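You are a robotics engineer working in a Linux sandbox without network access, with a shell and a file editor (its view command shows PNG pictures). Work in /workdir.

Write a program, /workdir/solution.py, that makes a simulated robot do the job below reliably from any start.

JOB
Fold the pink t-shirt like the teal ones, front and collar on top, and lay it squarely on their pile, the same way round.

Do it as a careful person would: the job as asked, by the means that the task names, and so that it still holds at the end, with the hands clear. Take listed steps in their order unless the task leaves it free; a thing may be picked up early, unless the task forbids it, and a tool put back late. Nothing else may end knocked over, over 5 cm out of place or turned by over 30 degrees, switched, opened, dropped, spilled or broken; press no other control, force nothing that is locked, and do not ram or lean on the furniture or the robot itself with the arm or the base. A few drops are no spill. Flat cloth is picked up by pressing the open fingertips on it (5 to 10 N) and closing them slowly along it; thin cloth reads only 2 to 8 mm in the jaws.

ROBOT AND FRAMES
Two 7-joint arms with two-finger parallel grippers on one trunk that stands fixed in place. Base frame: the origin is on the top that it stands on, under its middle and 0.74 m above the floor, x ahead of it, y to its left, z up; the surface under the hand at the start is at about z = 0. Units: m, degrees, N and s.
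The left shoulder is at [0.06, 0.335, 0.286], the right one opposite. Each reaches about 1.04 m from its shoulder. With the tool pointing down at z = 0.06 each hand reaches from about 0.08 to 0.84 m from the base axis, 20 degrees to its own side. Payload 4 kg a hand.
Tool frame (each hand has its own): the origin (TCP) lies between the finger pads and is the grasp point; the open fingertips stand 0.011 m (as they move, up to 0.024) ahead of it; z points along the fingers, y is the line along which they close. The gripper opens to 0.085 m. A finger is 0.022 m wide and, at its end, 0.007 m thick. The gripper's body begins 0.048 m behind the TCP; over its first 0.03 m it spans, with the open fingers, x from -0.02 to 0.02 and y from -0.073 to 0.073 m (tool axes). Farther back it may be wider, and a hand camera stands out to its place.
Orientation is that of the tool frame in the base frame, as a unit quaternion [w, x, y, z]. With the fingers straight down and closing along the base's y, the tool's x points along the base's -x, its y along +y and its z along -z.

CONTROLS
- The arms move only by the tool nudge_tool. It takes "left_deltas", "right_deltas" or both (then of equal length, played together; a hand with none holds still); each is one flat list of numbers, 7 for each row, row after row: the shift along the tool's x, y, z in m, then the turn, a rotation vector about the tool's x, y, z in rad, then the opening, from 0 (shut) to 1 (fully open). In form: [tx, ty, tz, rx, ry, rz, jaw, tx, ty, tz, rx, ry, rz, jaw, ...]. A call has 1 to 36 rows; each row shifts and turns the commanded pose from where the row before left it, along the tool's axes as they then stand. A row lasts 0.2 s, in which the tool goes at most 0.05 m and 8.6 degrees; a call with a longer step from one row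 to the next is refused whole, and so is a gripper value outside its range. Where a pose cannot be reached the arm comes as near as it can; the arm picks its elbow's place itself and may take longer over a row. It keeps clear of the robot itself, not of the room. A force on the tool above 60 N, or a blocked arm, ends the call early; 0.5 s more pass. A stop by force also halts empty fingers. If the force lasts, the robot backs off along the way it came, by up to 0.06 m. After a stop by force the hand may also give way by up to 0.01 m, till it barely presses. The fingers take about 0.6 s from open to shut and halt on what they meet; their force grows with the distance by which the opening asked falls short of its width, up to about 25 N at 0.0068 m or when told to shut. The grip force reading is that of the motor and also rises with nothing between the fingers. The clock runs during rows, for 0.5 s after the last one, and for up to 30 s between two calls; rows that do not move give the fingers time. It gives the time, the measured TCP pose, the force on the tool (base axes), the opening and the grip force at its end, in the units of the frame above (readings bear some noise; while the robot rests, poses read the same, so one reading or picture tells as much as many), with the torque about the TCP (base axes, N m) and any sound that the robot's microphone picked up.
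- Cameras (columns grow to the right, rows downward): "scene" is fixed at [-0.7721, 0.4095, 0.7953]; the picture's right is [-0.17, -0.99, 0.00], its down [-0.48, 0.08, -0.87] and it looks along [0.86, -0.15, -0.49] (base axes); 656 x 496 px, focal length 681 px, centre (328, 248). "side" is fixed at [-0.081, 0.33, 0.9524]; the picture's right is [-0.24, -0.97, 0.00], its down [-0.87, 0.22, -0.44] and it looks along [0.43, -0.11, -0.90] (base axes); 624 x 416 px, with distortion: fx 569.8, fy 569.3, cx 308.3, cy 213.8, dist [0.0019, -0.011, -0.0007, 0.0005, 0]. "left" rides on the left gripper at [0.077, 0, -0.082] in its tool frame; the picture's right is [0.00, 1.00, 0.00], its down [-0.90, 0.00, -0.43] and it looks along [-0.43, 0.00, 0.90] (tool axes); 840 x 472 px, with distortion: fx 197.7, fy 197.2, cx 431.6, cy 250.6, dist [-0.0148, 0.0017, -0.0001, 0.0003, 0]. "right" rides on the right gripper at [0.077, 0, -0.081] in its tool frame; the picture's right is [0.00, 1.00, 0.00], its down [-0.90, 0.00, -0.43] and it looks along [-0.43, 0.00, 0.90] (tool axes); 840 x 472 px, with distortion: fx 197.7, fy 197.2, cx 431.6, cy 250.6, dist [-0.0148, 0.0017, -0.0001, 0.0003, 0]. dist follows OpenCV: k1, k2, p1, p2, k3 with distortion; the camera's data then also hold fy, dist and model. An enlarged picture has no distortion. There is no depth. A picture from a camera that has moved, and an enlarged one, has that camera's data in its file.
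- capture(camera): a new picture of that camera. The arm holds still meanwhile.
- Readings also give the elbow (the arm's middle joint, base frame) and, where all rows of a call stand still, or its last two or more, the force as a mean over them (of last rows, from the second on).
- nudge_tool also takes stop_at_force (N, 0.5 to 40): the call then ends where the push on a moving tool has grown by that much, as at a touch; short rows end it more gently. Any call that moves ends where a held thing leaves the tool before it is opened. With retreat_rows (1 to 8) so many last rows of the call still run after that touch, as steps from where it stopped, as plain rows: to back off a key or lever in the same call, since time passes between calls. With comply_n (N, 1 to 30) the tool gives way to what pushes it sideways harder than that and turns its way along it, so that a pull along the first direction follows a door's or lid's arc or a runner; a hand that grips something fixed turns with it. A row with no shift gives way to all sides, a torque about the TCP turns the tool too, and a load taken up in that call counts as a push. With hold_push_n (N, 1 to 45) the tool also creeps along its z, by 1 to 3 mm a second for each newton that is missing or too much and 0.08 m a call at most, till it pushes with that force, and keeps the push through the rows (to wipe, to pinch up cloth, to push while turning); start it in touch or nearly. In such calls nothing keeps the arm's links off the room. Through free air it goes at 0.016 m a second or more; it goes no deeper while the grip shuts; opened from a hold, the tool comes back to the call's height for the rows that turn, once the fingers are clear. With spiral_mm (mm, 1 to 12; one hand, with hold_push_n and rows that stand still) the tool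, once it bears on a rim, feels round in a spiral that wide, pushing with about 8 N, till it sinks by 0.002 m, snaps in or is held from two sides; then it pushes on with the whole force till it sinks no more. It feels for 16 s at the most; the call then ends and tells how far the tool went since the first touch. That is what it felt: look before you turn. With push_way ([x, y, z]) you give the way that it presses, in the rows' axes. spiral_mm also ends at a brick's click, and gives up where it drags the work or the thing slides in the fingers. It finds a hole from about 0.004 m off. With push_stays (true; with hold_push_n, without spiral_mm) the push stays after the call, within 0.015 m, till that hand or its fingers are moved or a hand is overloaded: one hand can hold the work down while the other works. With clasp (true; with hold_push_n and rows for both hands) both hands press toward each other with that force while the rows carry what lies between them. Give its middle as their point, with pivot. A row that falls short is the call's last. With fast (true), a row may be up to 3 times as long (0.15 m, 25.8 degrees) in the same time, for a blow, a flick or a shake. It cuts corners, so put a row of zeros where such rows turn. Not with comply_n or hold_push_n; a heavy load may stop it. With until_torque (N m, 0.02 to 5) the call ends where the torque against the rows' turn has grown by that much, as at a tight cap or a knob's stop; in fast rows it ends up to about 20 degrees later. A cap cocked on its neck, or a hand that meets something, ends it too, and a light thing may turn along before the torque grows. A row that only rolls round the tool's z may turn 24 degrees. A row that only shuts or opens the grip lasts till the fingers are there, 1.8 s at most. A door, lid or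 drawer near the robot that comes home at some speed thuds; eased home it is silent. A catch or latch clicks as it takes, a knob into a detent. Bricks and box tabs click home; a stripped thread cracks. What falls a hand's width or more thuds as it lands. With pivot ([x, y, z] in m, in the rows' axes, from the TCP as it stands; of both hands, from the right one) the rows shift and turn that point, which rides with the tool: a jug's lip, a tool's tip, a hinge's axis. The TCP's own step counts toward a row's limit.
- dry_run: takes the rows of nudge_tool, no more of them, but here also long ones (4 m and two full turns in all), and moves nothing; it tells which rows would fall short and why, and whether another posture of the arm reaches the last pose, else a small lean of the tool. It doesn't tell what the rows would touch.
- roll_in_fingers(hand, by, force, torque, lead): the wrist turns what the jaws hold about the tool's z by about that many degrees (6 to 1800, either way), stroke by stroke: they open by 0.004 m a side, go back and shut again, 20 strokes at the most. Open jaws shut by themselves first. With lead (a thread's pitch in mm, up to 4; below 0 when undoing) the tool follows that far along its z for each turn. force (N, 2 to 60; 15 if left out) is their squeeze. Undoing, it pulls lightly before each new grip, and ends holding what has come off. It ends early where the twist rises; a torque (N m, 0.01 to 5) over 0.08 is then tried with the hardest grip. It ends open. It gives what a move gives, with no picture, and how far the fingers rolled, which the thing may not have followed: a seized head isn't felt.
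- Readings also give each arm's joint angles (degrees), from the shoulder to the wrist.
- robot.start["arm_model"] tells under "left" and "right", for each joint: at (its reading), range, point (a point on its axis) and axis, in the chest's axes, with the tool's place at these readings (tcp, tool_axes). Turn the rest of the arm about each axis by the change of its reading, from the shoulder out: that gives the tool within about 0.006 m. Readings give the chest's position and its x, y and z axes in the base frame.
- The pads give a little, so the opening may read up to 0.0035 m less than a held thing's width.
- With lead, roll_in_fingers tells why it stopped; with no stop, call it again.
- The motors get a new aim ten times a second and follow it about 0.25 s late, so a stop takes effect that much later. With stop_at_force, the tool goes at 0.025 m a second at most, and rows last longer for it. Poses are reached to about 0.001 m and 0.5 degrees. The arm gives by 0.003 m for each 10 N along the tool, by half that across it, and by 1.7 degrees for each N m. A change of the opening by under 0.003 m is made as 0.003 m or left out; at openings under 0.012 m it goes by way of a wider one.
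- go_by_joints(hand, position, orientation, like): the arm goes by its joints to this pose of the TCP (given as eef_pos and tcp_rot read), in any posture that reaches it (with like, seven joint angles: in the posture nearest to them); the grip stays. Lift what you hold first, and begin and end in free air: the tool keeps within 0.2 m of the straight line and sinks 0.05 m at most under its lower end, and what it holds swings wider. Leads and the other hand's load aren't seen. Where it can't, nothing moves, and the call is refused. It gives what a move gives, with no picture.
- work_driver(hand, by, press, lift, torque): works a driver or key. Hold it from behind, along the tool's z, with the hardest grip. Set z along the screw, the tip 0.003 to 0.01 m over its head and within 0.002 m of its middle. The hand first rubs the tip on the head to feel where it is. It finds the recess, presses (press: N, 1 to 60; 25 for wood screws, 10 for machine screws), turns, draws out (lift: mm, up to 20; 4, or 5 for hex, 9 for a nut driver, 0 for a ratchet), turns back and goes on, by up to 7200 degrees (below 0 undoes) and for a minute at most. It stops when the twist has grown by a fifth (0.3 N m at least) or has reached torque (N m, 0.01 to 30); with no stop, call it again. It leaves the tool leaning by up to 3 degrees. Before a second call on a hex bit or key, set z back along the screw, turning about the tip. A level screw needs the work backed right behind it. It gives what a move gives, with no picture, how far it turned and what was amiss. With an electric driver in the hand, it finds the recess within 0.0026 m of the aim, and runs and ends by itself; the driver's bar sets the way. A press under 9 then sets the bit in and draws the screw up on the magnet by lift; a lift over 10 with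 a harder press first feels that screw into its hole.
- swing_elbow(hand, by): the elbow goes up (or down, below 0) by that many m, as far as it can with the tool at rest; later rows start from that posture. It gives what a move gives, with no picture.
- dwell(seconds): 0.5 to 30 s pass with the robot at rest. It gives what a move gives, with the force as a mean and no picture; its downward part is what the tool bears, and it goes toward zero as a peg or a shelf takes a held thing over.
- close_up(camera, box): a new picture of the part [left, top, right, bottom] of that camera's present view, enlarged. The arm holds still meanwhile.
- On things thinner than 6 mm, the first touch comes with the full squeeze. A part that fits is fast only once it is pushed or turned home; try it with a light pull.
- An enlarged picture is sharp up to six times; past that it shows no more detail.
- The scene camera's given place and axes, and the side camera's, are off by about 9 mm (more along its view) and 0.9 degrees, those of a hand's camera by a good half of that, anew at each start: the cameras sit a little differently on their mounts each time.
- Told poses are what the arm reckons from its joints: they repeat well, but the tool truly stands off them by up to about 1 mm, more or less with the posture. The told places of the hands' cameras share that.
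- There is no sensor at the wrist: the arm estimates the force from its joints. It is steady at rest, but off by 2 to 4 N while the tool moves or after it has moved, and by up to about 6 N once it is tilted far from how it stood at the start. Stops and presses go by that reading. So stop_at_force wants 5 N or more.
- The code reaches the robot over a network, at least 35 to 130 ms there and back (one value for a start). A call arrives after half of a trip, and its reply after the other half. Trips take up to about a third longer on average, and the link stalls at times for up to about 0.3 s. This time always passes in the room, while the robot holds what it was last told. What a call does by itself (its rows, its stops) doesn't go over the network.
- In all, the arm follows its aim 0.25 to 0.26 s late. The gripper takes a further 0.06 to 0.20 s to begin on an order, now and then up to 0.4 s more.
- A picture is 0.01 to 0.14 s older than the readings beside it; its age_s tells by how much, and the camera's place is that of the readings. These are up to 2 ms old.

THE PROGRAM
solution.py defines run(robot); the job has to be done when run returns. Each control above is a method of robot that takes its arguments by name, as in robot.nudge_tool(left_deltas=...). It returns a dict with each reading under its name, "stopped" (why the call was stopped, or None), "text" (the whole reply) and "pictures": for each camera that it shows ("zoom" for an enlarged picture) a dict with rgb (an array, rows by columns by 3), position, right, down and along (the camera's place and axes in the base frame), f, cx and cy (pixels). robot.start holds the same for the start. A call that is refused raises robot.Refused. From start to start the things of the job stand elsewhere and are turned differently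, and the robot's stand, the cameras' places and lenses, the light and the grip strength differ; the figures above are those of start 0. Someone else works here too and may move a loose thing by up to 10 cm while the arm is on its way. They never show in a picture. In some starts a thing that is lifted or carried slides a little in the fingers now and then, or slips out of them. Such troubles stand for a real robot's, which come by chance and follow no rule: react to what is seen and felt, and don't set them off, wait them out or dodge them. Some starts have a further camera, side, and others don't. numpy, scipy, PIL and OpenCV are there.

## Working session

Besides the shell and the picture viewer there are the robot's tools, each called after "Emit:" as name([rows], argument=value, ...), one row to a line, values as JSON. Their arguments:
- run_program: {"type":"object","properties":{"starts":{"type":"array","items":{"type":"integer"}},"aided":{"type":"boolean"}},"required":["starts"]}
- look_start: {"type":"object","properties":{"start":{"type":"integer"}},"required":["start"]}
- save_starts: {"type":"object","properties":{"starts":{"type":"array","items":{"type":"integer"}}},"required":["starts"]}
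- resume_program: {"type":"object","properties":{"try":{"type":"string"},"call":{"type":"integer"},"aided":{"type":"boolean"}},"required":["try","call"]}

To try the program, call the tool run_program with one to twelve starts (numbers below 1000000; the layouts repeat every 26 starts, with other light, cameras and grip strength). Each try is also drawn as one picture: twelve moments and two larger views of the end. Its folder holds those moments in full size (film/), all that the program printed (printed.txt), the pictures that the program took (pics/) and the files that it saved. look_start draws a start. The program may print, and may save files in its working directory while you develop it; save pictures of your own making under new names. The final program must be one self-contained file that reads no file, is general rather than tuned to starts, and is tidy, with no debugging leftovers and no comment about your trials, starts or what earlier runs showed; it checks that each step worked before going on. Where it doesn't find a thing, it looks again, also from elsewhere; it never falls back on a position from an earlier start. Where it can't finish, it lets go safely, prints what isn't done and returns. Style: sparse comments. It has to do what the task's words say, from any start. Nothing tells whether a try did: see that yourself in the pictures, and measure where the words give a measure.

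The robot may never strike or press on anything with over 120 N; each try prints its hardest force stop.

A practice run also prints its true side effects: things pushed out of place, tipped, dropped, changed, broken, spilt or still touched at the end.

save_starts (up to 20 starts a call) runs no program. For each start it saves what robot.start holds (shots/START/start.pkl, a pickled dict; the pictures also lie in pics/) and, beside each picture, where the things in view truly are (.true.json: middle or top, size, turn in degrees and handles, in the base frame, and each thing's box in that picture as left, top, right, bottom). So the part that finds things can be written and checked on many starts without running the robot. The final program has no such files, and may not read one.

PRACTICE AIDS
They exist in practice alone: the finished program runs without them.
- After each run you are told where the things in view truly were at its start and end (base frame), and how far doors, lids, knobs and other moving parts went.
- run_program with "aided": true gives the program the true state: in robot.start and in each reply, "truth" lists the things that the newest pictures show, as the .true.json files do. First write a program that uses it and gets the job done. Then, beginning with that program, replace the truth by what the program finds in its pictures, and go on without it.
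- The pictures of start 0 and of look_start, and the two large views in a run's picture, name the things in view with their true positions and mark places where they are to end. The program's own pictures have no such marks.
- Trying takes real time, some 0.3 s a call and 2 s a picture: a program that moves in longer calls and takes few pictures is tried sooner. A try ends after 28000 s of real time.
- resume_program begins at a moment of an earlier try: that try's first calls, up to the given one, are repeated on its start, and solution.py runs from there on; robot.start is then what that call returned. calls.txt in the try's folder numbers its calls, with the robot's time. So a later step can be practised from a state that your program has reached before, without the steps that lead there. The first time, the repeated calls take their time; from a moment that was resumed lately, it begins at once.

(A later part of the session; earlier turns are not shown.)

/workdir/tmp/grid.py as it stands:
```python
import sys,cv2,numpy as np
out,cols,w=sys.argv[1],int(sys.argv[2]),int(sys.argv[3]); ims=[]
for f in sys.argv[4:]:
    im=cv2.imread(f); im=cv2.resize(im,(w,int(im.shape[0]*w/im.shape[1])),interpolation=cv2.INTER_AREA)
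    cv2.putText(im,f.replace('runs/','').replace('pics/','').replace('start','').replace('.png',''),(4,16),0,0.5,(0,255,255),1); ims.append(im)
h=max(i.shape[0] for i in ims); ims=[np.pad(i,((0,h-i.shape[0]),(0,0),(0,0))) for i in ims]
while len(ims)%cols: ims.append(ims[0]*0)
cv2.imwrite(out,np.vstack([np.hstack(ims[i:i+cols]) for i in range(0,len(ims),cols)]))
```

```bash
cd /workdir; cat src/b_moves.py; cat x_exp.py
```

```text
# ---------------------------------------------------------------- handling cloth

def by_hand(steps):
    return {h: [s[h] for s in steps] for h in HANDS}


def part(poses, first, last=None):
    return {h: p[first:last] for h, p in poses.items()}


def bar(centre, angle, span, z, slack=30, **how):
    """Both hands on a level line; the angle runs from the right hand to the left."""
    return {h: Way(at(centre + s * along(angle) * span / 2, z), angle + np.pi / 2, slack, **how) for h, s in zip(HANDS, (1, -1))}


def natural(angle):
    return wrap(angle - np.pi / 2) + np.pi / 2


def lift_steps(grips, centre, angle, span, height, floor=0.0):
    """From a pinch at the grips (left, right) up to hanging at centre."""
    c0, a0, s0 = np.mean(grips, 0), natural(heading(grips[0] - grips[1])), dist(*grips)
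    steps = [bar(c0, a0, s0, floor, 0, level=True), bar(c0, a0, s0, floor + 0.12)]
    count = max(2, int(np.ceil(abs(angle - a0) / 0.8)))
    for t in np.arange(1, count + 1) / count:
        steps.append(bar(c0 + (centre - c0) * t ** 1.3, a0 + (angle - a0) * t, s0 + (span - s0) * t, 0.12 + (height - 0.12) * t ** 0.5, 45))
    return steps


class Hands(Robot):
    def __init__(self, robot):
        super().__init__(robot)
        self.mount = {}
        for h in HANDS:
            (p, r), cam = self.pose(h), robot.start['pictures'][h]
            self.mount[h] = r.T @ (cam['position'] - p), r.T @ np.array([cam['right'], cam['down'], cam['along']]).T

    def vantage(self, points):
        """Arm angles from which both hand cameras see the points."""
        centre, found = points.mean(0), {}
        for h, side in zip(HANDS, (1, -1)):
            dx, dy, z, yaw, tilt = (g.ravel() for g in np.meshgrid([-0.06, 0.02, 0.1], [0.04, 0.13, 0.22, 0.32], [0.26, 0.34, 0.42, 0.48],
                                                                   np.radians(np.arange(0, 360, 20)), [-0.4, -0.2, 0, 0.2, 0.4]))
            p, r = np.c_[centre[0] + dx, centre[1] + side * dy, z], facing(yaw, tilt)
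            q = self.arm[h].solve(p, r)
            cost, balls = self.planner.hindrance(h, q)
            eye = p + r @ self.mount[h][0]
            ray = (points - eye[:, None]) @ (r @ self.mount[h][1])
            x, y = (ray[..., k] / np.maximum(ray[..., 2], 0.01) for k in (0, 1))
            cost = cost + 40 * (over(np.abs(x), 1.6) + over(-y, 1.15) + over(y, 0.1)).mean(1)
            cost = cost + 2.0 * (dist(eye[:, :2], centre[:2]) / eye[:, 2]) ** 2 + 1.5 * z + 0.05 * ((q - self.posture(h)) ** 2).sum(1)
            keep = np.concatenate([np.flatnonzero(dy == d)[np.argsort(cost[dy == d])[:12]] for d in np.unique(dy)])
            found[h] = q[keep], cost[keep], balls[keep]
        (qa, ca, ba), (qb, cb, bb) = found['left'], found['right']
        total = ca[:, None] + cb + crowding(gap(ba[:, None], RADII, bb[None], RADII) - 0.04)
        i, j = np.unravel_index(total.argmin(), total.shape)
        return {'left': qa[i], 'right': qb[j]}

    def hover(self, poses, width, hands=HANDS):
        goal = {h: self.arm[h].solve(poses[h][0]['p'] + 0.07 * UP * (h in hands), poses[h][0]['r']) for h in HANDS}
        return self.travel(goal, {h: width / JAW for h in hands})

    def pinch(self, poses, width, hands=HANDS, thick=0.004, drift=None, count=None, push=7):
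        """Presses the open fingertips on the cloth and shuts them; `drift` moves each hand meanwhile."""
        drift = drift or {h: np.zeros(3) for h in hands}
        down = {h: [dict(poses[h][0], p=poses[h][0]['p'] - drift[h] + (thick + 0.003) * UP, speed=0.03)] for h in hands}
        if self.follow(down, {h: width / JAW for h in hands}):
            return False
        count = count or self.closing
        shares = np.r_[np.zeros(3), np.arange(1, count + 1) / count, np.ones(2)]
        rows = {}
        for h in hands:
            p, r = self.pose(h)
            rows[h] = [(p + t * drift[h] + self.jitter * (k % 2) * r[:, 0], r, (1 - t) * width / JAW) for k, t in enumerate(shares)]
        self.play(rows, hold_push_n=push)
        return all(self.holds(h) for h in hands)

    def carry(self, poses):
        """Follows the poses for as long as a hand holds the cloth."""
        rows = self.rows(poses)
        while True:
            before = sum(self.holds(h) for h in HANDS)
            if not self.play(rows):
                return True
            if not 0 < sum(self.holds(h) for h in HANDS) < before:
                return False
            here = np.argmin(sum(dist([row[0] for row in rows[h]], self.pose(h)[0]) for h in rows))
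            rows = part(rows, min(here + 1, len(rows['left']) - 1))

    def stretch(self, most):
        """Draws the hands apart until the cloth is taut, to `most` at the widest."""
        line = self.tip('left') - self.tip('right')
        out = unit(line * [1, 1, 0])
        room = (most - np.linalg.norm(line)) / 2
        if room > 0.002 and all(self.holds(h) for h in HANDS):
            if self.shift({'left': out * room, 'right': -out * room}, speed=0.004, stop_at_force=6) and all(self.holds(h) for h in HANDS):
                self.note('taut')
                self.shift({'left': -out * 0.006, 'right': out * 0.006})
        return dist(self.tip('left'), self.tip('right'))

    def let_go(self, sweep=None, width=0.04):
        rows = {}
        for h in HANDS:
            p, r = self.pose(h)
            slide = np.zeros(3) if sweep is None else sweep[h]
            rows[h] = [(p + slide * t + 0.0004 * (k % 2) * UP, r, width / JAW) for k, t in enumerate((0, 0.1, 0.4, 0.7, 1))]
            rows[h] += [(p + slide + z * UP, r, width / JAW) for z in (0.02, 0.05, 0.09)]
        self.play(rows)

    def note(self, *words):
        pass


import os, time, json
HALF, LENGTH = 0.158, 0.43
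SIDE = np.array([[0.158, 0], [0.158, 0.13], [0.158, 0.25], [0.195, 0.235], [0.245, 0.315], [0.15, 0.40], [0.055, 0.43]]) - [0, 0.215]
SHAPE = np.vstack([SIDE, SIDE[::-1] * [-1, 1], [[0, -0.215]]])
K = dict(hem=np.array([0.142, 0.022 - 0.215]), cuff=np.array([0.205, 0.30 - 0.215]), sh=np.array([0.13, 0.38 - 0.215]), neck=np.array([0, 0.41 - 0.215]))
M = np.array([-1, 1])

def place(pts, pose):
    pose = np.asarray(pose); pts = np.asarray(pts)
    v = along(pose[..., 2]); u = -perp(v)
    if pose.ndim > 1: return pose[:, None, :2] + pts[None, :, :1] * u[:, None] + pts[None, :, 1:] * v[:, None]
    return pose[:2] + pts[..., :1] * u + pts[..., 1:] * v

def local(pts, pose):
    v = along(pose[2]); d = np.asarray(pts)[..., :2] - pose[:2]
    return np.stack([d @ -perp(v), d @ v], -1)

class Exp(Hands):
    def __init__(s, robot, n):
        super().__init__(robot); s.n = n; s.t0 = time.time(); s.f = open('log.txt', 'w')
        s.far = 0.47 if n in (1, 8) else 0.515
        s.planner.walls = [(np.array([0, 1.0]), 0.57)]
        s.pink = s.pile = None; s.take(robot.start)
    def note(s, *a):
        st = s.state
        print(f"[{st['t']:.1f}|{time.time() - s.t0:.0f}]", *[np.round(x, 3).tolist() if isinstance(x, (np.ndarray, float)) else x for x in a],
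              '| o', [round(st[h + '_opening'] * 1000, 1) for h in HANDS], 'tip', [s.tip(h).round(3).tolist() for h in HANDS],
              'F', [np.round(st[h + '_contact_force']).astype(int).tolist() for h in HANDS], 'q3', [st[h + '_joint angles'][2] for h in HANDS], st.get('stopped'), file=s.f, flush=True)
    def take(s, rep):
        for t in rep.get('truth', []):
            if 'own_corners' in t: s.pink = t
            elif 'teal' in t['name'] and t['centre'][2] > 0.025: s.pile = np.array([*t['centre'][:2], np.radians(t['yaw'] + 90)])
    def snap(s, tag, *cams):
        for c in cams:
            if c in s.link.start['pictures']:
                rep = s.link.capture(camera=c); s.take(rep); s.save(tag + '_' + c, rep['pictures'][c])
    def save(s, name, p):
        s.count = getattr(s, 'count', 0) + 1; name = f'v{s.count:02d}_{name}'
        cv2.imwrite(name + '.jpg', p['rgb'][..., ::-1], [cv2.IMWRITE_JPEG_QUALITY, 95])
        json.dump({**{k: np.asarray(v).tolist() for k, v in p.items() if k != 'rgb'}, 'pink': s.pink, 'pile': np.asarray(s.pile).tolist()}, open(name + '.json', 'w'))
    def look(s, tag, centre=None, size=0.27):
        c = np.array(s.pink['centre'][:2] if centre is None else centre)
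        pts = np.array([at(c + size * along(a), 0) for a in np.arange(8) * np.pi / 4])
        ok = s.travel(s.vantage(pts), {h: 1.0 for h in HANDS})
        for h in HANDS:
            p, r = s.pose(h); ray = (pts - p - r @ s.mount[h][0]) @ (r @ s.mount[h][1]); cam = s.link.start['pictures'][h]
            px = ray[:, :2] / ray[:, 2:] * cam['f'] + [cam['cx'], cam['cy']]
            box = np.r_[px.min(0) - 12, px.max(0) + 12].clip(0, [839, 471, 839, 471])
            rep = s.link.close_up(camera=h, box=[int(v) for v in box]); s.take(rep); s.save('L' + tag + '_' + h, rep['pictures']['zoom'])
        s.note('look', tag, ok, {k: s.pink[k] for k in ('own_corners', 'neck', 'lies_open', 'top_z')})
    def room(s, p):
        d = p - s.pile[:2]; v = along(s.pile[2])
        pile = np.maximum(np.abs(d @ v) - 0.12, np.abs(d @ perp(v)) - 0.1)
        posts = np.min([dist(p, c) - r for c, r in (((0.06, 0.335), 0.05), ((0.06, -0.335), 0.05), ((0.01, 0), 0.06))], 0)
        edge = np.minimum(np.minimum(s.far - p[..., 0], p[..., 0] + 0.08), np.minimum(p[..., 1] + 0.41, s.pile[1] - p[..., 1]))
        return np.minimum(pile, posts), edge
    def best(s, options, n=6): return s.planner.choose(options, n)
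    def fold_options(s, pose, sgn, hem, cuff, jaws='u', k=0.8, w=0.092, width=0.035, short=False):
        for order in (1, -1):
            steps = []
            for t in ((0, 0.5, 1) if short else (0, 0.25, 0.5, 0.75, 1)):
                step = {}
                for h, (name, g) in zip(HANDS, (('hem', hem), ('cuff', cuff))[::order]):
                    ang = {'u': (90, 90), 'v': (0, 0), 'd': (45, 90), 'm': (0, 90)}[jaws][name == 'cuff']
                    r = abs(g[0]) - w - 0.5 * width * np.sin(np.radians(ang))
                    x = g - [sgn * r * (1 - np.cos(np.pi * t)), 0]
                    step[h] = Way(at(place(x, pose), 0.012 * t + (k * r + 0.008) * np.sin(np.pi * t)), pose[2] + sgn * np.radians(ang), 0 if t == 0 else 15, t == 0, 0.015)
                steps.append(step)
            yield 0, steps, order
    def placements(s):
        g = np.stack(np.meshgrid(np.arange(0.2, 0.36, 0.01), np.arange(-0.26, 0.05, 0.015), np.radians(np.arange(0, 360, 15))), -1).reshape(-1, 3)
        edge_pts = np.vstack([SHAPE, (SHAPE + np.roll(SHAPE, 1, 0)) / 2, (3 * SHAPE + np.roll(SHAPE, 1, 0)) / 4, (SHAPE + 3 * np.roll(SHAPE, 1, 0)) / 4])
        things, edge = s.room(place(edge_pts, g))
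        cost = (over(0.02, things.min(1)) / 0.012) ** 2 + (over(0.015, edge.min(1)) / 0.015) ** 2
        gp = place([K['hem'], K['cuff'], K['hem'] * M, K['cuff'] * M], g)
        cost += (over(0.05, s.room(gp)[0].min(1)) / 0.015) ** 2
        cand = [np.flatnonzero(g[:, 2] == a)[cost[g[:, 2] == a].argmin()] for a in np.unique(g[:, 2])]
        out = []
        for i in sorted(cand, key=lambda i: cost[i])[:14]:
            c = cost[i]
            for sgn in (1, -1): c += s.best(s.fold_options(g[i], sgn, K['hem'] * [sgn, 1], K['cuff'] * [sgn, 1], short=True), 0)[0] / 2
            c += 2 * over(abs(wrap(g[i][2] - s.pile[2] - np.pi)), 1.7) ** 2
            out.append((c, g[i]))
        out.sort(key=lambda o: o[0]); s.note('placements', [(round(c, 1), p.round(2).tolist()) for c, p in out[:8]])
        return out[:8]
    def spread(s, tag, grips, marks, known=True, width=0.035, thick=0.004, shake=False, count=None):
        grips, marks = np.array(grips), np.array(marks); span = dist(*marks)
        out = unit(perp(marks[0] - marks[1])); out *= np.sign(out @ marks.mean(0)); hang = ((marks.mean(0) - SHAPE) @ out).max() - width / 2
        def options():
            for c, pose in s.spots:
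                for o in (1, -1):
                    ends = place(marks, pose)[::o]; E = ends.mean(0); d = place(out, pose) - pose[:2]; a = natural(heading(ends[0] - ends[1]))
                    E = E - d * width / 2
                    for drag in (0.12, 0.09, 0.06, 0.03):
                        S = E - d * (hang + drag); things, edge = s.room(S + np.outer([-0.12, 0, 0.12], along(a)))
                        if things.min() > -0.01 and edge.min() > -0.03: break
                    s0 = max(min(dist(*grips), span), 0.8 * span) if known else dist(*grips)
                    steps = lift_steps(grips[::o], S, a, s0, min(hang + 0.02, 0.5)); n = len(steps)
                    steps += [bar(S, a, span + 0.06 * (not known), min(hang + 0.02, 0.5), 45)]
                    steps += [bar(S + (E - S) * t, a, span, z, speed=0.03, slack=sl) for t, z, sl in ((0.1, hang - 0.02, 45), (0.5, hang * 0.5, 45), (0.92, 0.045, 15), (1, 0.012, 15))]
                    yield c * known + (0.12 - drag) * 40 + sum(over(abs(x - np.pi / 2), 1.9) for x in (a, natural(heading(grips[::o][0] - grips[::o][1])))) * 20, steps, (n, a, drag, pose, o)
        cost, worst, poses, (n, a, drag, pose, o) = s.best(options())
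        s.note(tag, 'plan', cost, worst, 'angle', np.degrees(a), 'drag', drag, 'hang', hang, 'span', span, pose, o)
        s.hover(poses, width); ok = s.pinch(poses, width, thick=thick, count=count); s.note(tag, 'pinched', ok)
        if not any(s.holds(h) for h in HANDS): s.let_go(); return False
        ok = s.carry(part(poses, 1, n)); s.note(tag, 'up', ok)
        got = s.stretch(span + (0.01 * ('side' not in tag) if known else 0.1)); s.note(tag, 'stretched', got)
        if shake:
            d = at(perp(along(a)), 0); rows = {h: [(s.pose(h)[0] + d * x, s.pose(h)[1], 0) for x in (0.06, -0.06, 0.06, -0.06, 0, 0)] for h in HANDS}
            s.play(rows, fast=True); s.note('shaken')
        s.snap(tag + 'hang', 'scene'); s.note('hang', {k: s.pink[k] for k in ('own_corners', 'neck')})
        for h, sg in zip(HANDS, (1, -1)):
            for p in poses[h][n:]: p['p'] = p['p'] + sg * at(along(a), 0) * (got - span) / 2
        ok = s.carry(part(poses, n + 1)); s.note(tag, 'laid', ok); s.let_go(); s.look(tag, pose[:2], 0.3)
        return ok
    def line(s, tag, grip, jaws, width=0.04):
        def options():
            for h, o in (HANDS, HANDS[::-1]):
                ways = [Way(at(grip, 0), jaws, 0, True), Way(at(grip, 0.15)), Way([0.3, 0.12, 0.5]), Way([0.3, -0.1, 0.27]), Way([0.3, -0.34, 0.02])]
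                if h == 'left': ways[2:] = [Way([0.32, -0.3, 0.48]), Way([0.32, -0.1, 0.27]), Way([0.32, 0.12, 0.02])]
                if h == 'right': yield 0, [{h: w, o: Way([0.3, 0.42 if o == 'left' else -0.6, 0.25])} for w in ways], h
        cost, worst, poses, h = s.best(options()); s.note(tag, cost, worst, h)
        s.hover(poses, width, [h]); ok = s.pinch(poses, width, [h]); s.note(tag, 'pinched', ok)
        s.carry(part(poses, 1, 3)); s.snap(tag + 'hang', 'scene', 'left'); s.note('hang', {k: s.pink[k] for k in ('own_corners', 'neck')})
        s.carry(part(poses, 3)); s.let_go(); s.look(tag, (0.3, -0.1), 0.3)
    def pose_now(s):
        c = np.array(s.pink['own_corners'])[:, :2]; n = np.array(s.pink['neck'][:2]); m = c[:2].mean(0)
        v = unit(unit(n - m) + unit(perp(c[1] - c[0])) * np.sign(perp(c[1] - c[0]) @ (n - m)))
        pose = np.r_[m + 0.215 * v, heading(v)]; l = local(c, pose)
        body = dist(c[0], c[1]) > 0.28 and dist(n, m) > 0.37
        return pose, l, body, l[0, 0] > 0
    def grip_pts(s, name):
        c = np.array(s.pink['own_corners'])[:, :2]; mid = np.array(s.pink['centre'][:2]); pose, l, body, down = s.pose_now()
        if name == 'sh': return place([K['sh'], K['sh'] * M], pose)[::1 if down else -1], [K['sh'], K['sh'] * M]
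        v = along(pose[2])
        hem = [c[i] + (unit(c[1 - i] - c[i]) * 0.016 + unit(perp(c[1] - c[0])) * np.sign(perp(c[1] - c[0]) @ (mid - c[0])) * 0.022) for i in (0, 1)]
        cuff = [c[i] + 0.012 * unit(mid - c[i]) - 0.012 * v for i in (3, 2)]
        if name == 'hem': return hem, [K['hem'], K['hem'] * M]
        if name == 'cuffs': return cuff, [K['cuff'], K['cuff'] * M]
        i = int(dist(hem[1], mid) + dist(cuff[1], mid) > dist(hem[0], mid) + dist(cuff[0], mid)); m = M if i else 1
        return [hem[i], cuff[i]], [K['hem'] * m, K['cuff'] * m]
    def side_folds(s, jaws, k, sweep, width):
        pose, l, body, down = s.pose_now(); s.note('flat', pose, l)
        for sgn in (1, -1):
            c = local(s.pink['own_corners'], pose); hem = c[:2][np.argmax(c[:2, 0] * sgn)]; cuff = c[2:][np.argmax(c[2:, 0] * sgn)]
            if sgn < 0:
                pose = np.r_[place(np.array([hem[0] + HALF, hem[1] + 0.215]), pose), pose[2]]
                c = local(s.pink['own_corners'], pose); hem = c[:2][np.argmax(c[:2, 0] * sgn)]; cuff = c[2:][np.argmax(c[2:, 0] * sgn)]
            hem = hem + {'u': [-sgn * (width / 2 + 0.005), 0.014], 'v': [-sgn * 0.012, width / 2 + 0.005], 'm': [-sgn * 0.012, width / 2 + 0.005], 'd': [-sgn * 0.02, 0.02]}[jaws]
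            cuff = cuff + [-sgn * 0.012, -0.028]
            cost, worst, poses, order = s.best(s.fold_options(pose, sgn, hem, cuff, jaws, k, width=width)); s.note('fold', sgn, cost, worst, hem, cuff)
            s.hover(poses, width); ok = s.pinch(poses, width); s.note('fold pinched', ok)
            s.carry(part(poses, 1)); s.note('folded'); s.snap(f'fold{sgn}', HANDS[order < 0], 'scene')
            inward = at(sgn * perp(along(pose[2])), 0)
            s.let_go({h: inward * sweep for h in HANDS}, width); s.look(f'fold{sgn}', pose[:2])
            if sgn > 0: after = pose
        n = local(s.pink['neck'], pose)
        return np.r_[place(np.array([n[0], 0]), pose), pose[2]]
    def zlay(s, pose, width=0.04):
        g = np.array([[0.07, 0.385 - 0.215], [-0.07, 0.385 - 0.215]]); hang = 0.385 - width / 2; top = 0.042
        def options():
            c, d = s.pile[:2], along(s.pile[2]); a = natural(s.pile[2] + np.pi / 2)
            for o in (1, -1):
                gr = place(g, pose)[::o]
                a1 = natural(heading(place(g, [0, 0, s.pile[2] + np.pi])[::o][0] - place(g, [0, 0, s.pile[2] + np.pi])[::o][1]))
                steps = lift_steps(gr, c + 0.10 * d, a1, 0.14, top + hang + 0.04); n = len(steps)
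                steps += [bar(c + x * d, a1, 0.14, top + z, 15, speed=0.025) for x, z in ((0.10, hang + 0.005), (-0.01, hang - 0.095), (-0.115, hang - 0.21), (-0.02, 0.09), (0.055, 0.02))]
                yield 0, steps, n
        cost, worst, poses, n = s.best(options()); s.note('zlay', cost, worst, [[round(float(s.planner.hindrance(h, p['q'])[0]), 1) for p in poses[h]] for h in HANDS], np.degrees(poses['left'][-1]['q']).round())
        s.hover(poses, width); ok = s.pinch(poses, width, thick=0.01); s.note('z pinched', ok)
        s.carry(part(poses, 1, n)); s.snap('zhang', 'scene', 'side', 'left'); s.note('hang', {k: s.pink[k] for k in ('own_corners', 'neck')})
        s.carry(part(poses, n, n + 3)); s.snap('zturn', 'scene', 'side'); s.note('turn', {k: s.pink[k] for k in ('own_corners', 'neck')})
        s.carry(part(poses, n + 3)); s.note('z laid'); s.let_go({h: at(along(s.pile[2]), 0) * 0.02 for h in HANDS}); s.look('z', s.pile[:2], 0.18)
    def half(s, pose, width=0.04):
        g = np.array([[0.07, 0.385 - 0.215], [-0.07, 0.385 - 0.215]]); r = 0.385 - width / 2 - 0.203; v = along(pose[2])
        def options():
            for o in (1, -1):
                gr = place(g, pose)[::o]; a = natural(heading(gr[0] - gr[1]))
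                yield 0, [bar(gr.mean(0) - v * r * (1 - np.cos(np.pi * t)), a, 0.14, 0.02 * t + 0.75 * r * np.sin(np.pi * t), 15 * (t > 0), level=t == 0, speed=0.025) for t in (0, 0.25, 0.5, 0.75, 1)], o
        cost, worst, poses, o = s.best(options()); s.note('half', cost, worst)
        s.hover(poses, width); ok = s.pinch(poses, width, thick=0.01); s.note('half pinched', ok)
        s.carry(part(poses, 1)); s.let_go({h: at(-v, 0) * 0.02 for h in HANDS}); s.look('half', pose[:2], 0.2)
        return np.r_[place(np.array([0, 0.203 + width / 2 - 0.215 - 0.11]), pose), pose[2] + np.pi]
    def transfer(s, pose, floor=0.0, width=0.04):
        g = np.array([[0.07, -0.11 + 0.028], [-0.07, -0.11 + 0.028]]); hang = 0.2 - width / 2; top = 0.042
        def options():
            c, d = s.pile[:2], along(s.pile[2])
            for o in (1, -1):
                gr = place(g, pose)[::o]; e = place(g, s.pile)[::o]; a1 = natural(heading(e[0] - e[1]))
                steps = lift_steps(gr, c + 0.135 * d, a1, 0.14, top + hang + 0.04, floor); n = len(steps)
                steps += [bar(c + x * d, a1, 0.14, top + z, 15, speed=0.025) for x, z in ((0.135, hang), (0.03, hang * 0.5), (-0.05, 0.035), (-0.07, 0.015))]
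                yield 0, steps, n
        cost, worst, poses, n = s.best(options()); s.note('transfer', cost, worst)
        s.hover(poses, width); ok = s.pinch(poses, width, thick=0.016); s.note('t pinched', ok)
        s.carry(part(poses, 1, n)); s.snap('thang', 'scene', 'side', 'left'); s.note('hang', {k: s.pink[k] for k in ('own_corners', 'neck')})
        s.carry(part(poses, n)); s.note('t laid'); s.let_go(); s.look('t', s.pile[:2], 0.18)

#        heap     final lays      jaws k   sweep width  end
VARIANTS = {1: ('cs3', ['hem'], 'u', 0.8, 0.02, 0.035, 'z'), 2: ('cs3', ['side'], 'v', 0.8, 0.01, 0.035, 'z'), 4: ('cs3', ['side', 'sh'], 'u', 0.6, 0.02, 0.025, 'c'),
            5: ('cs3', ['side', 'side'], 'm', 0.8, 0.02, 0.03, 'z'), 7: ('s3s2', ['hem'], 'u', 1.0, 0.0, 0.03, 'z'), 13: ('s3s2', ['hem'], 'v', 0.6, 0.0, 0.03, 'c'),
            14: ('s3s2', ['hem', 'sh'], 'd', 0.8, 0.02, 0.035, 'z'), 17: ('cs3', ['side'], 'u', 0.8, 0.03, 0.03, 'z'), 19: ('c', ['hem'], 'm', 0.8, 0.02, 0.035, 'z'),
            21: ('s3', ['hem'], 'd', 0.8, 0.02, 0.03, 'c'), 23: ('s3s2', ['hem'], 'v', 1.0, 0.02, 0.025, 'z'), 24: ('cs3!', ['hem'], 'm', 0.6, 0.02, 0.03, 'c')}

def run(robot):
    n = int(os.getcwd().split('start')[-1])
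    heap, lays, jaws, k, sweep, width, end = VARIANTS[n % 26]; lays = list(lays)
    s = Exp(robot, n % 26)
    s.closing, s.jitter = {1: (7, 0.0015), 2: (2, 0.0004), 4: (3, 0.0004), 5: (1, 0.0004), 7: (4, 0.0015), 13: (2, 0.0004), 14: (3, 0.0015), 17: (4, 0.0004), 19: (7, 0.003), 21: (3, 0.0004), 23: (2, 0.0004), 24: (4, 0.0004)}[n % 26]
    goal = {h: s.arm[h].solve(at((0.33, y), 0.42), facing(-2.5 * y, -0.2)) for h, y in zip(HANDS, (0.16, -0.16))}
    for h in sorted(HANDS, key=lambda h: abs(s.tip(h)[1])): s.straighten(h, goal[h])
    s.snap('first', 'left', 'right')
    if s.pile is None: s.pile = np.array([0.28, 0.3, 3.14])
    s.spots = s.placements(); s.look('heap', size=0.16)
    c = np.array(s.pink['centre'][:2]); hp = np.r_[c, heading(np.array(s.pink['neck'][:2]) - c)]
    tips = dict(c=place(np.array([0.005, 0.10]), hp), s3=place(np.array([-0.070, -0.078]), hp), s2=place(np.array([0.097, 0.022]), hp))
    marks = dict(c=K['neck'], s3=K['cuff'], s2=K['cuff'] * M)
    names = {'cs3': ('c', 's3'), 's3s2': ('s3', 's2'), 'cs2': ('c', 's2'), 'c': ('c',), 's3': ('s3',)}[heap.strip('!')]
    if len(names) == 2: s.spread('heap', [tips[x] for x in names], [marks[x] for x in names], False, 0.04, 0.006, '!' in heap)
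    else: s.line('heap', tips[names[0]], heading(tips[names[0]] - c) + np.pi / 2)
    if os.path.exists('/workdir/tmp/smoke'): return
    for i in range(5):
        pose, l, body, down = s.pose_now(); cs = np.array(s.pink['own_corners'])
        s.note('state', body, down, l)
        if not lays and body and down: break
        if i == 4 or time.time() - s.t0 > 1400: break
        name = lays[0] if lays else 'hem'
        if name == 'sh' and not body: name = 'hem'
        if name == 'hem' and dist(cs[0], cs[1]) < 0.26: name = 'cuffs' if dist(cs[2], cs[3]) > 0.33 else 'side'
        if lays and name == lays[0]: lays.pop(0)
        s.spread(f'{name}{i}', *s.grip_pts(name))
    if not body: print('not flat'); return
    pose = s.side_folds(jaws, k, sweep, width)
    if end == 'z': s.zlay(pose)
    else: s.transfer(s.half(pose))
    print('done', round(time.time() - s.t0))
```

```bash
cd /workdir; cat src/c_sight.py; cat mock/mockbot.py; cat mock/try_exp.py; ls tmp | head -80
```

```text
# ---------------------------------------------------------------- cameras

class View:
    """A hand camera's picture and where it was taken from."""

    def __init__(self, picture, hand):
        self.hand, self.rgb = hand, np.asarray(picture['rgb'])
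        self.told = np.array(picture['position']), np.array([picture[k] for k in ('right', 'down', 'along')]).T
        self.eye, self.axes = self.told
        self.k = np.array([[picture['f'], 0, picture['cx']], [0, picture.get('fy', picture['f']), picture['cy']], [0, 0, 1]])
        self.lens = np.array(picture.get('dist', np.zeros(5)), float)
        self.clear = np.ones(self.rgb.shape[:2], np.uint8)

    def correct(self, error):
        self.eye, self.axes = self.told[0] + self.told[1] @ error[:3], self.told[1] @ turned(error[3:])

    def rays(self, pixels):
        flat = cv2.undistortPoints(np.asarray(pixels, float).reshape(-1, 1, 2), self.k, self.lens)[:, 0]
        return unit(np.c_[flat, np.ones(len(flat))])

    def pixels(self, points):
        ray = (points - self.eye) @ self.axes
        x, y = (ray[..., k] / np.maximum(ray[..., 2], 1e-3) for k in (0, 1))
        k1, k2, p1, p2, _ = self.lens
        rr = x * x + y * y
        gain = np.where(rr < 7, 1 + k1 * rr + k2 * rr * rr, 9)
        x, y = x * gain + 2 * p1 * x * y + p2 * (rr + 2 * x * x), y * gain + p1 * (rr + 2 * y * y) + 2 * p2 * x * y
        return np.float32(self.k[0, 0] * x + self.k[0, 2]), np.float32(self.k[1, 1] * y + self.k[1, 2])


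def mount_errors(views):
    """How each camera sits off its told place, from features that the views share."""
    sift, found = cv2.SIFT_create(2500, contrastThreshold=0.008), []
    for view in views:
        grey = np.uint8(np.sqrt(cv2.cvtColor(view.rgb, cv2.COLOR_RGB2GRAY) / 255) * 255)
        keys, marks = sift.detectAndCompute(grey, view.clear)
        found.append((view.rays([k.pt for k in keys]), marks) if len(keys) > 10 else None)
    pairs = []
    for (a, fa), (b, fb) in itertools.combinations([x for x in zip(views, found) if x[1]], 2):
        if dist(a.told[0], b.told[0]) < 0.05:
            continue
        matches = cv2.BFMatcher().knnMatch(fa[1], fb[1], k=2)
        i, j = np.array([(m.queryIdx, m.trainIdx) for m, n in matches if m.distance < 0.8 * n.distance], int).reshape(-1, 2).T
        pairs.append((a, b, fa[0][i], fb[0][j]))

    def misses(x):
        for view in views:
            view.correct(x.reshape(2, 6)[HANDS.index(view.hand)])
        out = []
        for a, b, ra, rb in pairs:
            base, ra, rb = unit(b.eye - a.eye), ra @ a.axes.T, rb @ b.axes.T
            na, nb = np.cross(base, ra), np.cross(base, rb)
            out.append((na * rb).sum(1) / np.sqrt((na * na).sum(1) + (nb * nb).sum(1) + 1e-9))
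        return out

    x, spread = np.zeros(12), np.tile([0.004] * 3 + [0.007] * 3, 2)
    for limit, noise in ((0.035, 0.006), (0.012, 0.002), (0.005, 0.0012)):
        pairs = [(a, b, ra[abs(m) < limit], rb[abs(m) < limit]) for (a, b, ra, rb), m in zip(pairs, misses(x))]
        x = optimize.least_squares(lambda x: np.concatenate([np.arcsinh(m / noise) for m in misses(x)] + [x / spread]), x, x_scale=spread).x
    return dict(zip(HANDS, x.reshape(2, 6))), sum(len(p[2]) for p in pairs)
"""Kinematic stand-in for the robot: checks arguments and follows with DLS IK."""
import pickle, sys, numpy as np
from scipy.spatial.transform import Rotation as Rot
exec(open('/workdir/kin.py').read().replace('class Arm', 'class KArm'))
HANDS = ('left', 'right')
class Refused(Exception): pass
class Mock:
    Refused = Refused
    def __init__(s, n):
        s.start = pickle.load(open(f'/workdir/shots/{n}/start.pkl', 'rb'))
        s.arm = {h: KArm(s.start['arm_model'][h], np.array(s.start['chest position'])) for h in HANDS}
        s.q = {h: np.radians(s.start[h + '_joint angles']) for h in HANDS}
        s.open = {h: 0.085 for h in HANDS}; s.t = 0; s.calls = []
    def reading(s, stopped=None):
        d = dict(t=s.t, stopped=stopped, text='', pictures={})
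        for h in HANDS:
            p, R, P, A = s.arm[h].fk(s.q[h]); x, y, z, w = Rot.from_matrix(R).as_quat()
            d.update({h + '_eef_pos': p.tolist(), h + '_tcp_rot': [w, x, y, z], h + '_contact_force': [0, 0, 0.], h + '_opening': s.open[h],
                      h + '_gripper_force': 0., h + '_joint angles': np.degrees(s.q[h]).round(1).tolist(), h + '_elbow': P[3].tolist(), h + '_wrist_torque': [0, 0, 0.]})
        return d
    def moved(s, jaws, opts): return None
    def nudge_tool(s, left_deltas=None, right_deltas=None, **o):
        rows = {h: np.array(d, float).reshape(-1, 7) for h, d in zip(HANDS, (left_deltas, right_deltas)) if d is not None}
        assert len({len(r) for r in rows.values()}) == 1
        k = 3 if o.get('fast') else 1
        for r in rows.values():
            if not 1 <= len(r) <= 36 or not np.isfinite(r).all(): raise Refused('rows')
            if np.linalg.norm(r[:, :3], axis=1).max() > 0.05 * k or np.degrees(np.linalg.norm(r[:, 3:6], axis=1).max()) > 8.6 * k: raise Refused('step')
            if r[:, 6].min() < 0 or r[:, 6].max() > 1: raise Refused('jaw')
        cmd = {h: s.arm[h].fk(s.q[h])[:2] for h in rows}
        stop = None
        for i in range(len(next(iter(rows.values())))):
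            for h, r in rows.items():
                p, R = cmd[h]; p, R = p + R @ r[i, :3], R @ Rot.from_rotvec(r[i, 3:6]).as_matrix(); cmd[h] = p, R
                q, e = s.arm[h].ik(p, Rot.from_matrix(R), s.q[h])
                lim = s.arm[h].lim
                if e > 2e-3 or (q < lim[:, 0]).any() or (q > lim[:, 1]).any(): print('MOCK: short', h, round(e, 4), np.degrees(q).round())
                s.q[h] = q
            s.t += 0.2
            stop = s.moved({h: r[i, 6] for h, r in rows.items()}, o)
            for h, r in rows.items():
                if not hasattr(s, 'cloth'): s.open[h] = r[i, 6] * 0.085
            if stop: break
        s.t += 0.6; s.calls.append(('nudge', i + 1))
        return s.reading(stop)
    def go_by_joints(s, hand, position, orientation, like=None):
        w, x, y, z = orientation
        q, e = s.arm[hand].ik(np.array(position), Rot.from_quat([x, y, z, w]), np.radians(like))
        if e > 2e-3: raise Refused('ik')
        s.t += 1 + np.abs(q - s.q[hand]).max() * 2.5; s.q[hand] = q; s.calls.append(('joints', hand))
        return s.reading()
    def dwell(s, seconds): s.t += seconds; return s.reading()
    def capture(s, camera):
        d = s.reading(); d['pictures'] = {camera: s.start['pictures'][camera]}; return d
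    def close_up(s, camera, box):
        assert box[2] > box[0] and box[3] > box[1]
        d = s.reading(); d['pictures'] = {'zoom': s.start['pictures'][camera]}; return d
import sys,os,json,glob; sys.path[:0]=['/workdir','/workdir/mock']; os.makedirs('/workdir/tmp/mk',exist_ok=True); os.chdir('/workdir/tmp/mk')
import solution as S, mockbot, time, numpy as np
class M(mockbot.Mock):
    def __init__(s,n):
        super().__init__(n); s.number=n; s.cloth=1; T={}
        for f in glob.glob(f'/workdir/shots/{n}/pics/*.true.json'):
            j=json.load(open(f)); j=j if isinstance(j,list) else j.get('things',j)
            for t in j: T[t['name']+str(t['centre'][2]>0.025)]=t
        s.truth=list(T.values()); s.start['truth']=s.truth; s.grabs=0
    def reading(s,stopped=None): return dict(super().reading(stopped),truth=s.truth)
    def moved(s,jaws,o):
        for h,j in jaws.items():
            if j==0 and s.open[h]>0.0041:
                s.grabs+=1; pose=np.array([0.27,-0.1,-1.57]); t=[t for t in s.truth if 'own_corners' in t][0]
                t['own_corners']=[[*p,0] for p in S.place(np.array([[.158,-.215],[-.158,-.215],[-.22,.115],[.22,.115]]),pose).tolist()]; t['neck']=[*S.place(np.array([0,.2]),pose),0]; t['centre']=[.27,-.1,0]
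            s.open[h]=max(j*0.085,0.004)
for n in map(int,sys.argv[1:]):
    os.makedirs(f'/workdir/tmp/mk/start{n}',exist_ok=True); os.chdir(f'/workdir/tmp/mk/start{n}'); m=M(n); t=time.time(); S.run(m); print(n,'robot',round(m.t),'real',round(time.time()-t,1))
    print(''.join(l.split('| o')[0][:230]+'\n' for l in open('log.txt') if any(w in l for w in ('plan','fold 1','fold -1','zlay','half ','transfer','placements')) and 'pinched' not in l and 'look' not in l))
balls.py
big.py
cal.py
g.jpg
grid.py
heap.py
looks.pkl
m.jpg
m_right0.jpg
m_right1.jpg
m_scene0.jpg
m_scene1.jpg
m_side0.jpg
m_side1.jpg
mk
mont.py
ortho.py
story.py
t1.py
t2.py
t3.py
top.jpg
top.py
```

```bash
cd /workdir; cat tmp/story.py tmp/big.py tmp/ortho.py; ls runs/011_start2 runs/011_start14 | head -120
```

```text
import sys,glob,re
exec(open('/workdir/tmp/ortho.py').read().split("if __name__")[0])
run=sys.argv[1]; res=float(sys.argv[2]); rows=[]
for s in sys.argv[3:]:
    ims=[]
    for f in sorted(glob.glob(f'runs/{run}_start{s}/v*_L*_right.jpg'))[1:]:
        p=json.load(open(f[:-3]+'json')); p['rgb']=cv2.imread(f)
        cy=0.3 if re.search('_L[zt]_',f) else -0.1
        im=ortho(p,0.56,-0.06,cy+0.33,cy-0.33,res,grid=False)
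        for k,q in enumerate(p['pink']['own_corners']+[p['pink']['neck']]):
            cv2.putText(im,'0123n'[k],(int((cy+0.33-q[1])/res)-4,int((0.56-q[0])/res)+4),0,0.4,(255,0,0),1)
        cv2.putText(im,s+' '+f.split('_')[-2][1:],(3,14),0,0.5,(0,255,255),1); ims.append(im)
    rows.append(ims)
n=max(map(len,rows)); z=rows[0][0]*0
cv2.imwrite('tmp/m.jpg',np.vstack([np.hstack(r+[z]*(n-len(r))) for r in rows]))
import sys,glob,re
exec(open('/workdir/tmp/ortho.py').read().split("if __name__")[0])
def aligned(f,pose,res=0.001,hw=0.28,hv=0.25):
    p=json.load(open(f[:-3]+'json')); p['rgb']=cv2.imread(f); v=np.array([np.cos(pose[2]),np.sin(pose[2]),0]); u=np.array([v[1],-v[0],0])
    U,V=np.meshgrid(np.arange(-hw,hw,res),np.arange(hv,-hv,-res)); P=np.array([*pose[:2],0.004])+U[...,None]*u+V[...,None]*v
    a,b,ok=proj(p,P); im=cv2.remap(p['rgb'],a.astype('f4'),b.astype('f4'),cv2.INTER_CUBIC); im[~ok]=0
    for gx in np.arange(-.25,.26,.05):
        for gy in np.arange(-.25,.26,.05): cv2.circle(im,(int(round((gx+hw)/res)),int(round((hv-gy)/res))),2 if abs(gx)<1e-6 or abs(gy)<1e-6 else 1,(255,0,0),-1)
    for k,q in enumerate(p['pink']['own_corners']+[p['pink']['neck']]):
        d=np.array(q)-[*pose[:2],0]; cv2.drawMarker(im,(int((d@u+hw)/res),int((hv-d@v)/res)),(0,255,255),0,8)
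    cv2.putText(im,f.split('start')[1][:-4],(3,14),0,0.5,(0,255,255),1); return im
def pose_of(f):
    t=json.load(open(f[:-3]+'json'))['pink']; c=np.array(t['own_corners'])[:,:2]; m=c[:2].mean(0); v=np.array(t['neck'][:2])-m; v/=np.linalg.norm(v)
    return np.r_[m+0.215*v,np.arctan2(v[1],v[0])]
def F(run,s,tag,h='right'): return glob.glob(f'runs/{run}_start{s}/v*_L{tag}_{h}.jpg')[-1]
if __name__=='__main__':
    rows=[]
    for s,t in ((1,'hem2'),(2,'hem1'),(19,'hem3')):
        pose=pose_of(F('011',s,t)); rows.append(np.hstack([aligned(F('011',s,x),pose) for x in (t,'fold1','fold-1')]))
    rows.append(np.hstack([aligned(F('011',s,t),pose_of(F('011',s,t))) for s,t in ((4,'side0'),(14,'sh1'),(21,'side2'))]))
    cv2.imwrite('tmp/m.jpg',np.vstack(rows))
import json,sys,numpy as np,cv2
exec(open('/workdir/tmp/top.py').read().split('res=0.004')[0])
def load(f):
    p=json.load(open(f.replace('.png','.json'))); p['rgb']=cv2.imread(f); return p
def ortho(p,x0=0.6,x1=-0.05,y0=0.45,y1=-0.5,res=0.001,z=0.003,grid=True):
    X,Y=np.meshgrid(np.arange(x0,x1,-res),np.arange(y0,y1,-res),indexing='ij')
    u,v,ok=proj(p,np.stack([X,Y,X*0+z],-1)); im=cv2.remap(p['rgb'],u.astype('f4'),v.astype('f4'),cv2.INTER_CUBIC); im[~ok]=0
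    if grid:
        for gx in np.arange(-1,1,0.05):
            for gy in np.arange(-1,1,0.05):
                big=abs(round(gx*10)-gx*10)<1e-6 and abs(round(gy*10)-gy*10)<1e-6
                cv2.circle(im,(int(round((y0-gy)/res)),int(round((x0-gx)/res))),2 if big else 1,(255,0,0),-1)
    return im
if __name__=='__main__':
    cv2.imwrite('tmp/m.jpg',ortho(load(sys.argv[1]),0.6,0.1,0.4,-0.4))
runs/011_start14:
calls.txt
film
film.png
log.txt
pics
printed.txt
solution.py
v01_first_left.jpg
v01_first_left.json
v02_first_right.jpg
v02_first_right.json
v03_Lheap_left.jpg
v03_Lheap_left.json
v04_Lheap_right.jpg
v04_Lheap_right.json
v05_heaphang_scene.jpg
v05_heaphang_scene.json
v06_Lheap_left.jpg
v06_Lheap_left.json
v07_Lheap_right.jpg
v07_Lheap_right.json
v08_hem0hang_scene.jpg
v08_hem0hang_scene.json
v09_Lhem0_left.jpg
v09_Lhem0_left.json
v10_Lhem0_right.jpg
v10_Lhem0_right.json
v11_sh1hang_scene.jpg
v11_sh1hang_scene.json
v12_Lsh1_left.jpg
v12_Lsh1_left.json
v13_Lsh1_right.jpg
v13_Lsh1_right.json
v14_fold1_left.jpg
v14_fold1_left.json
v15_fold1_scene.jpg
v15_fold1_scene.json
v16_Lfold1_left.jpg
v16_Lfold1_left.json
v17_Lfold1_right.jpg
v17_Lfold1_right.json
v18_fold-1_left.jpg
v18_fold-1_left.json
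v19_fold-1_scene.jpg
v19_fold-1_scene.json
v20_Lfold-1_left.jpg
v20_Lfold-1_left.json
v21_Lfold-1_right.jpg
v21_Lfold-1_right.json
v22_zhang_scene.jpg
v22_zhang_scene.json
v23_zhang_side.jpg
v23_zhang_side.json
v24_zhang_left.jpg
v24_zhang_left.json
v25_zturn_scene.jpg
v25_zturn_scene.json
v26_zturn_side.jpg
v26_zturn_side.json
v27_Lz_left.jpg
v27_Lz_left.json
v28_Lz_right.jpg
v28_Lz_right.json

runs/011_start2:
calls.txt
film
film.png
log.txt
pics
printed.txt
solution.py
v01_first_left.jpg
v01_first_left.json
v02_first_right.jpg
v02_first_right.json
v03_Lheap_left.jpg
v03_Lheap_left.json
v04_Lheap_right.jpg
v04_Lheap_right.json
v05_heaphang_scene.jpg
v05_heaphang_scene.json
v06_Lheap_left.jpg
v06_Lheap_left.json
v07_Lheap_right.jpg
v07_Lheap_right.json
v08_side0hang_scene.jpg
v08_side0hang_scene.json
v09_Lside0_left.jpg
v09_Lside0_left.json
v10_Lside0_right.jpg
v10_Lside0_right.json
v11_hem1hang_scene.jpg
v11_hem1hang_scene.json
v12_Lhem1_left.jpg
v12_Lhem1_left.json
v13_Lhem1_right.jpg
v13_Lhem1_right.json
v14_fold1_right.jpg
v14_fold1_right.json
v15_fold1_scene.jpg
v15_fold1_scene.json
v16_Lfold1_left.jpg
v16_Lfold1_left.json
v17_Lfold1_right.jpg
v17_Lfold1_right.json
v18_fold-1_right.jpg
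v18_fold-1_right.json
v19_fold-1_scene.jpg
v19_fold-1_scene.json
v20_Lfold-1_left.jpg
v20_Lfold-1_left.json
v21_Lfold-1_right.jpg
v21_Lfold-1_right.json
v22_zhang_scene.jpg
v22_zhang_scene.json
v23_zhang_side.jpg
v23_zhang_side.json
v24_zhang_left.jpg
```

```bash
cd /workdir; python3 tmp/big.py; python3 tmp/grid.py tmp/g.jpg 2 800 runs/011_start2/v03_Lheap_left.jpg runs/011_start2/v07_Lheap_right.jpg runs/011_start2/v12_Lhem1_left.jpg runs/011_start2/v28_Lz_right.jpg
```

```text
(no output)
```

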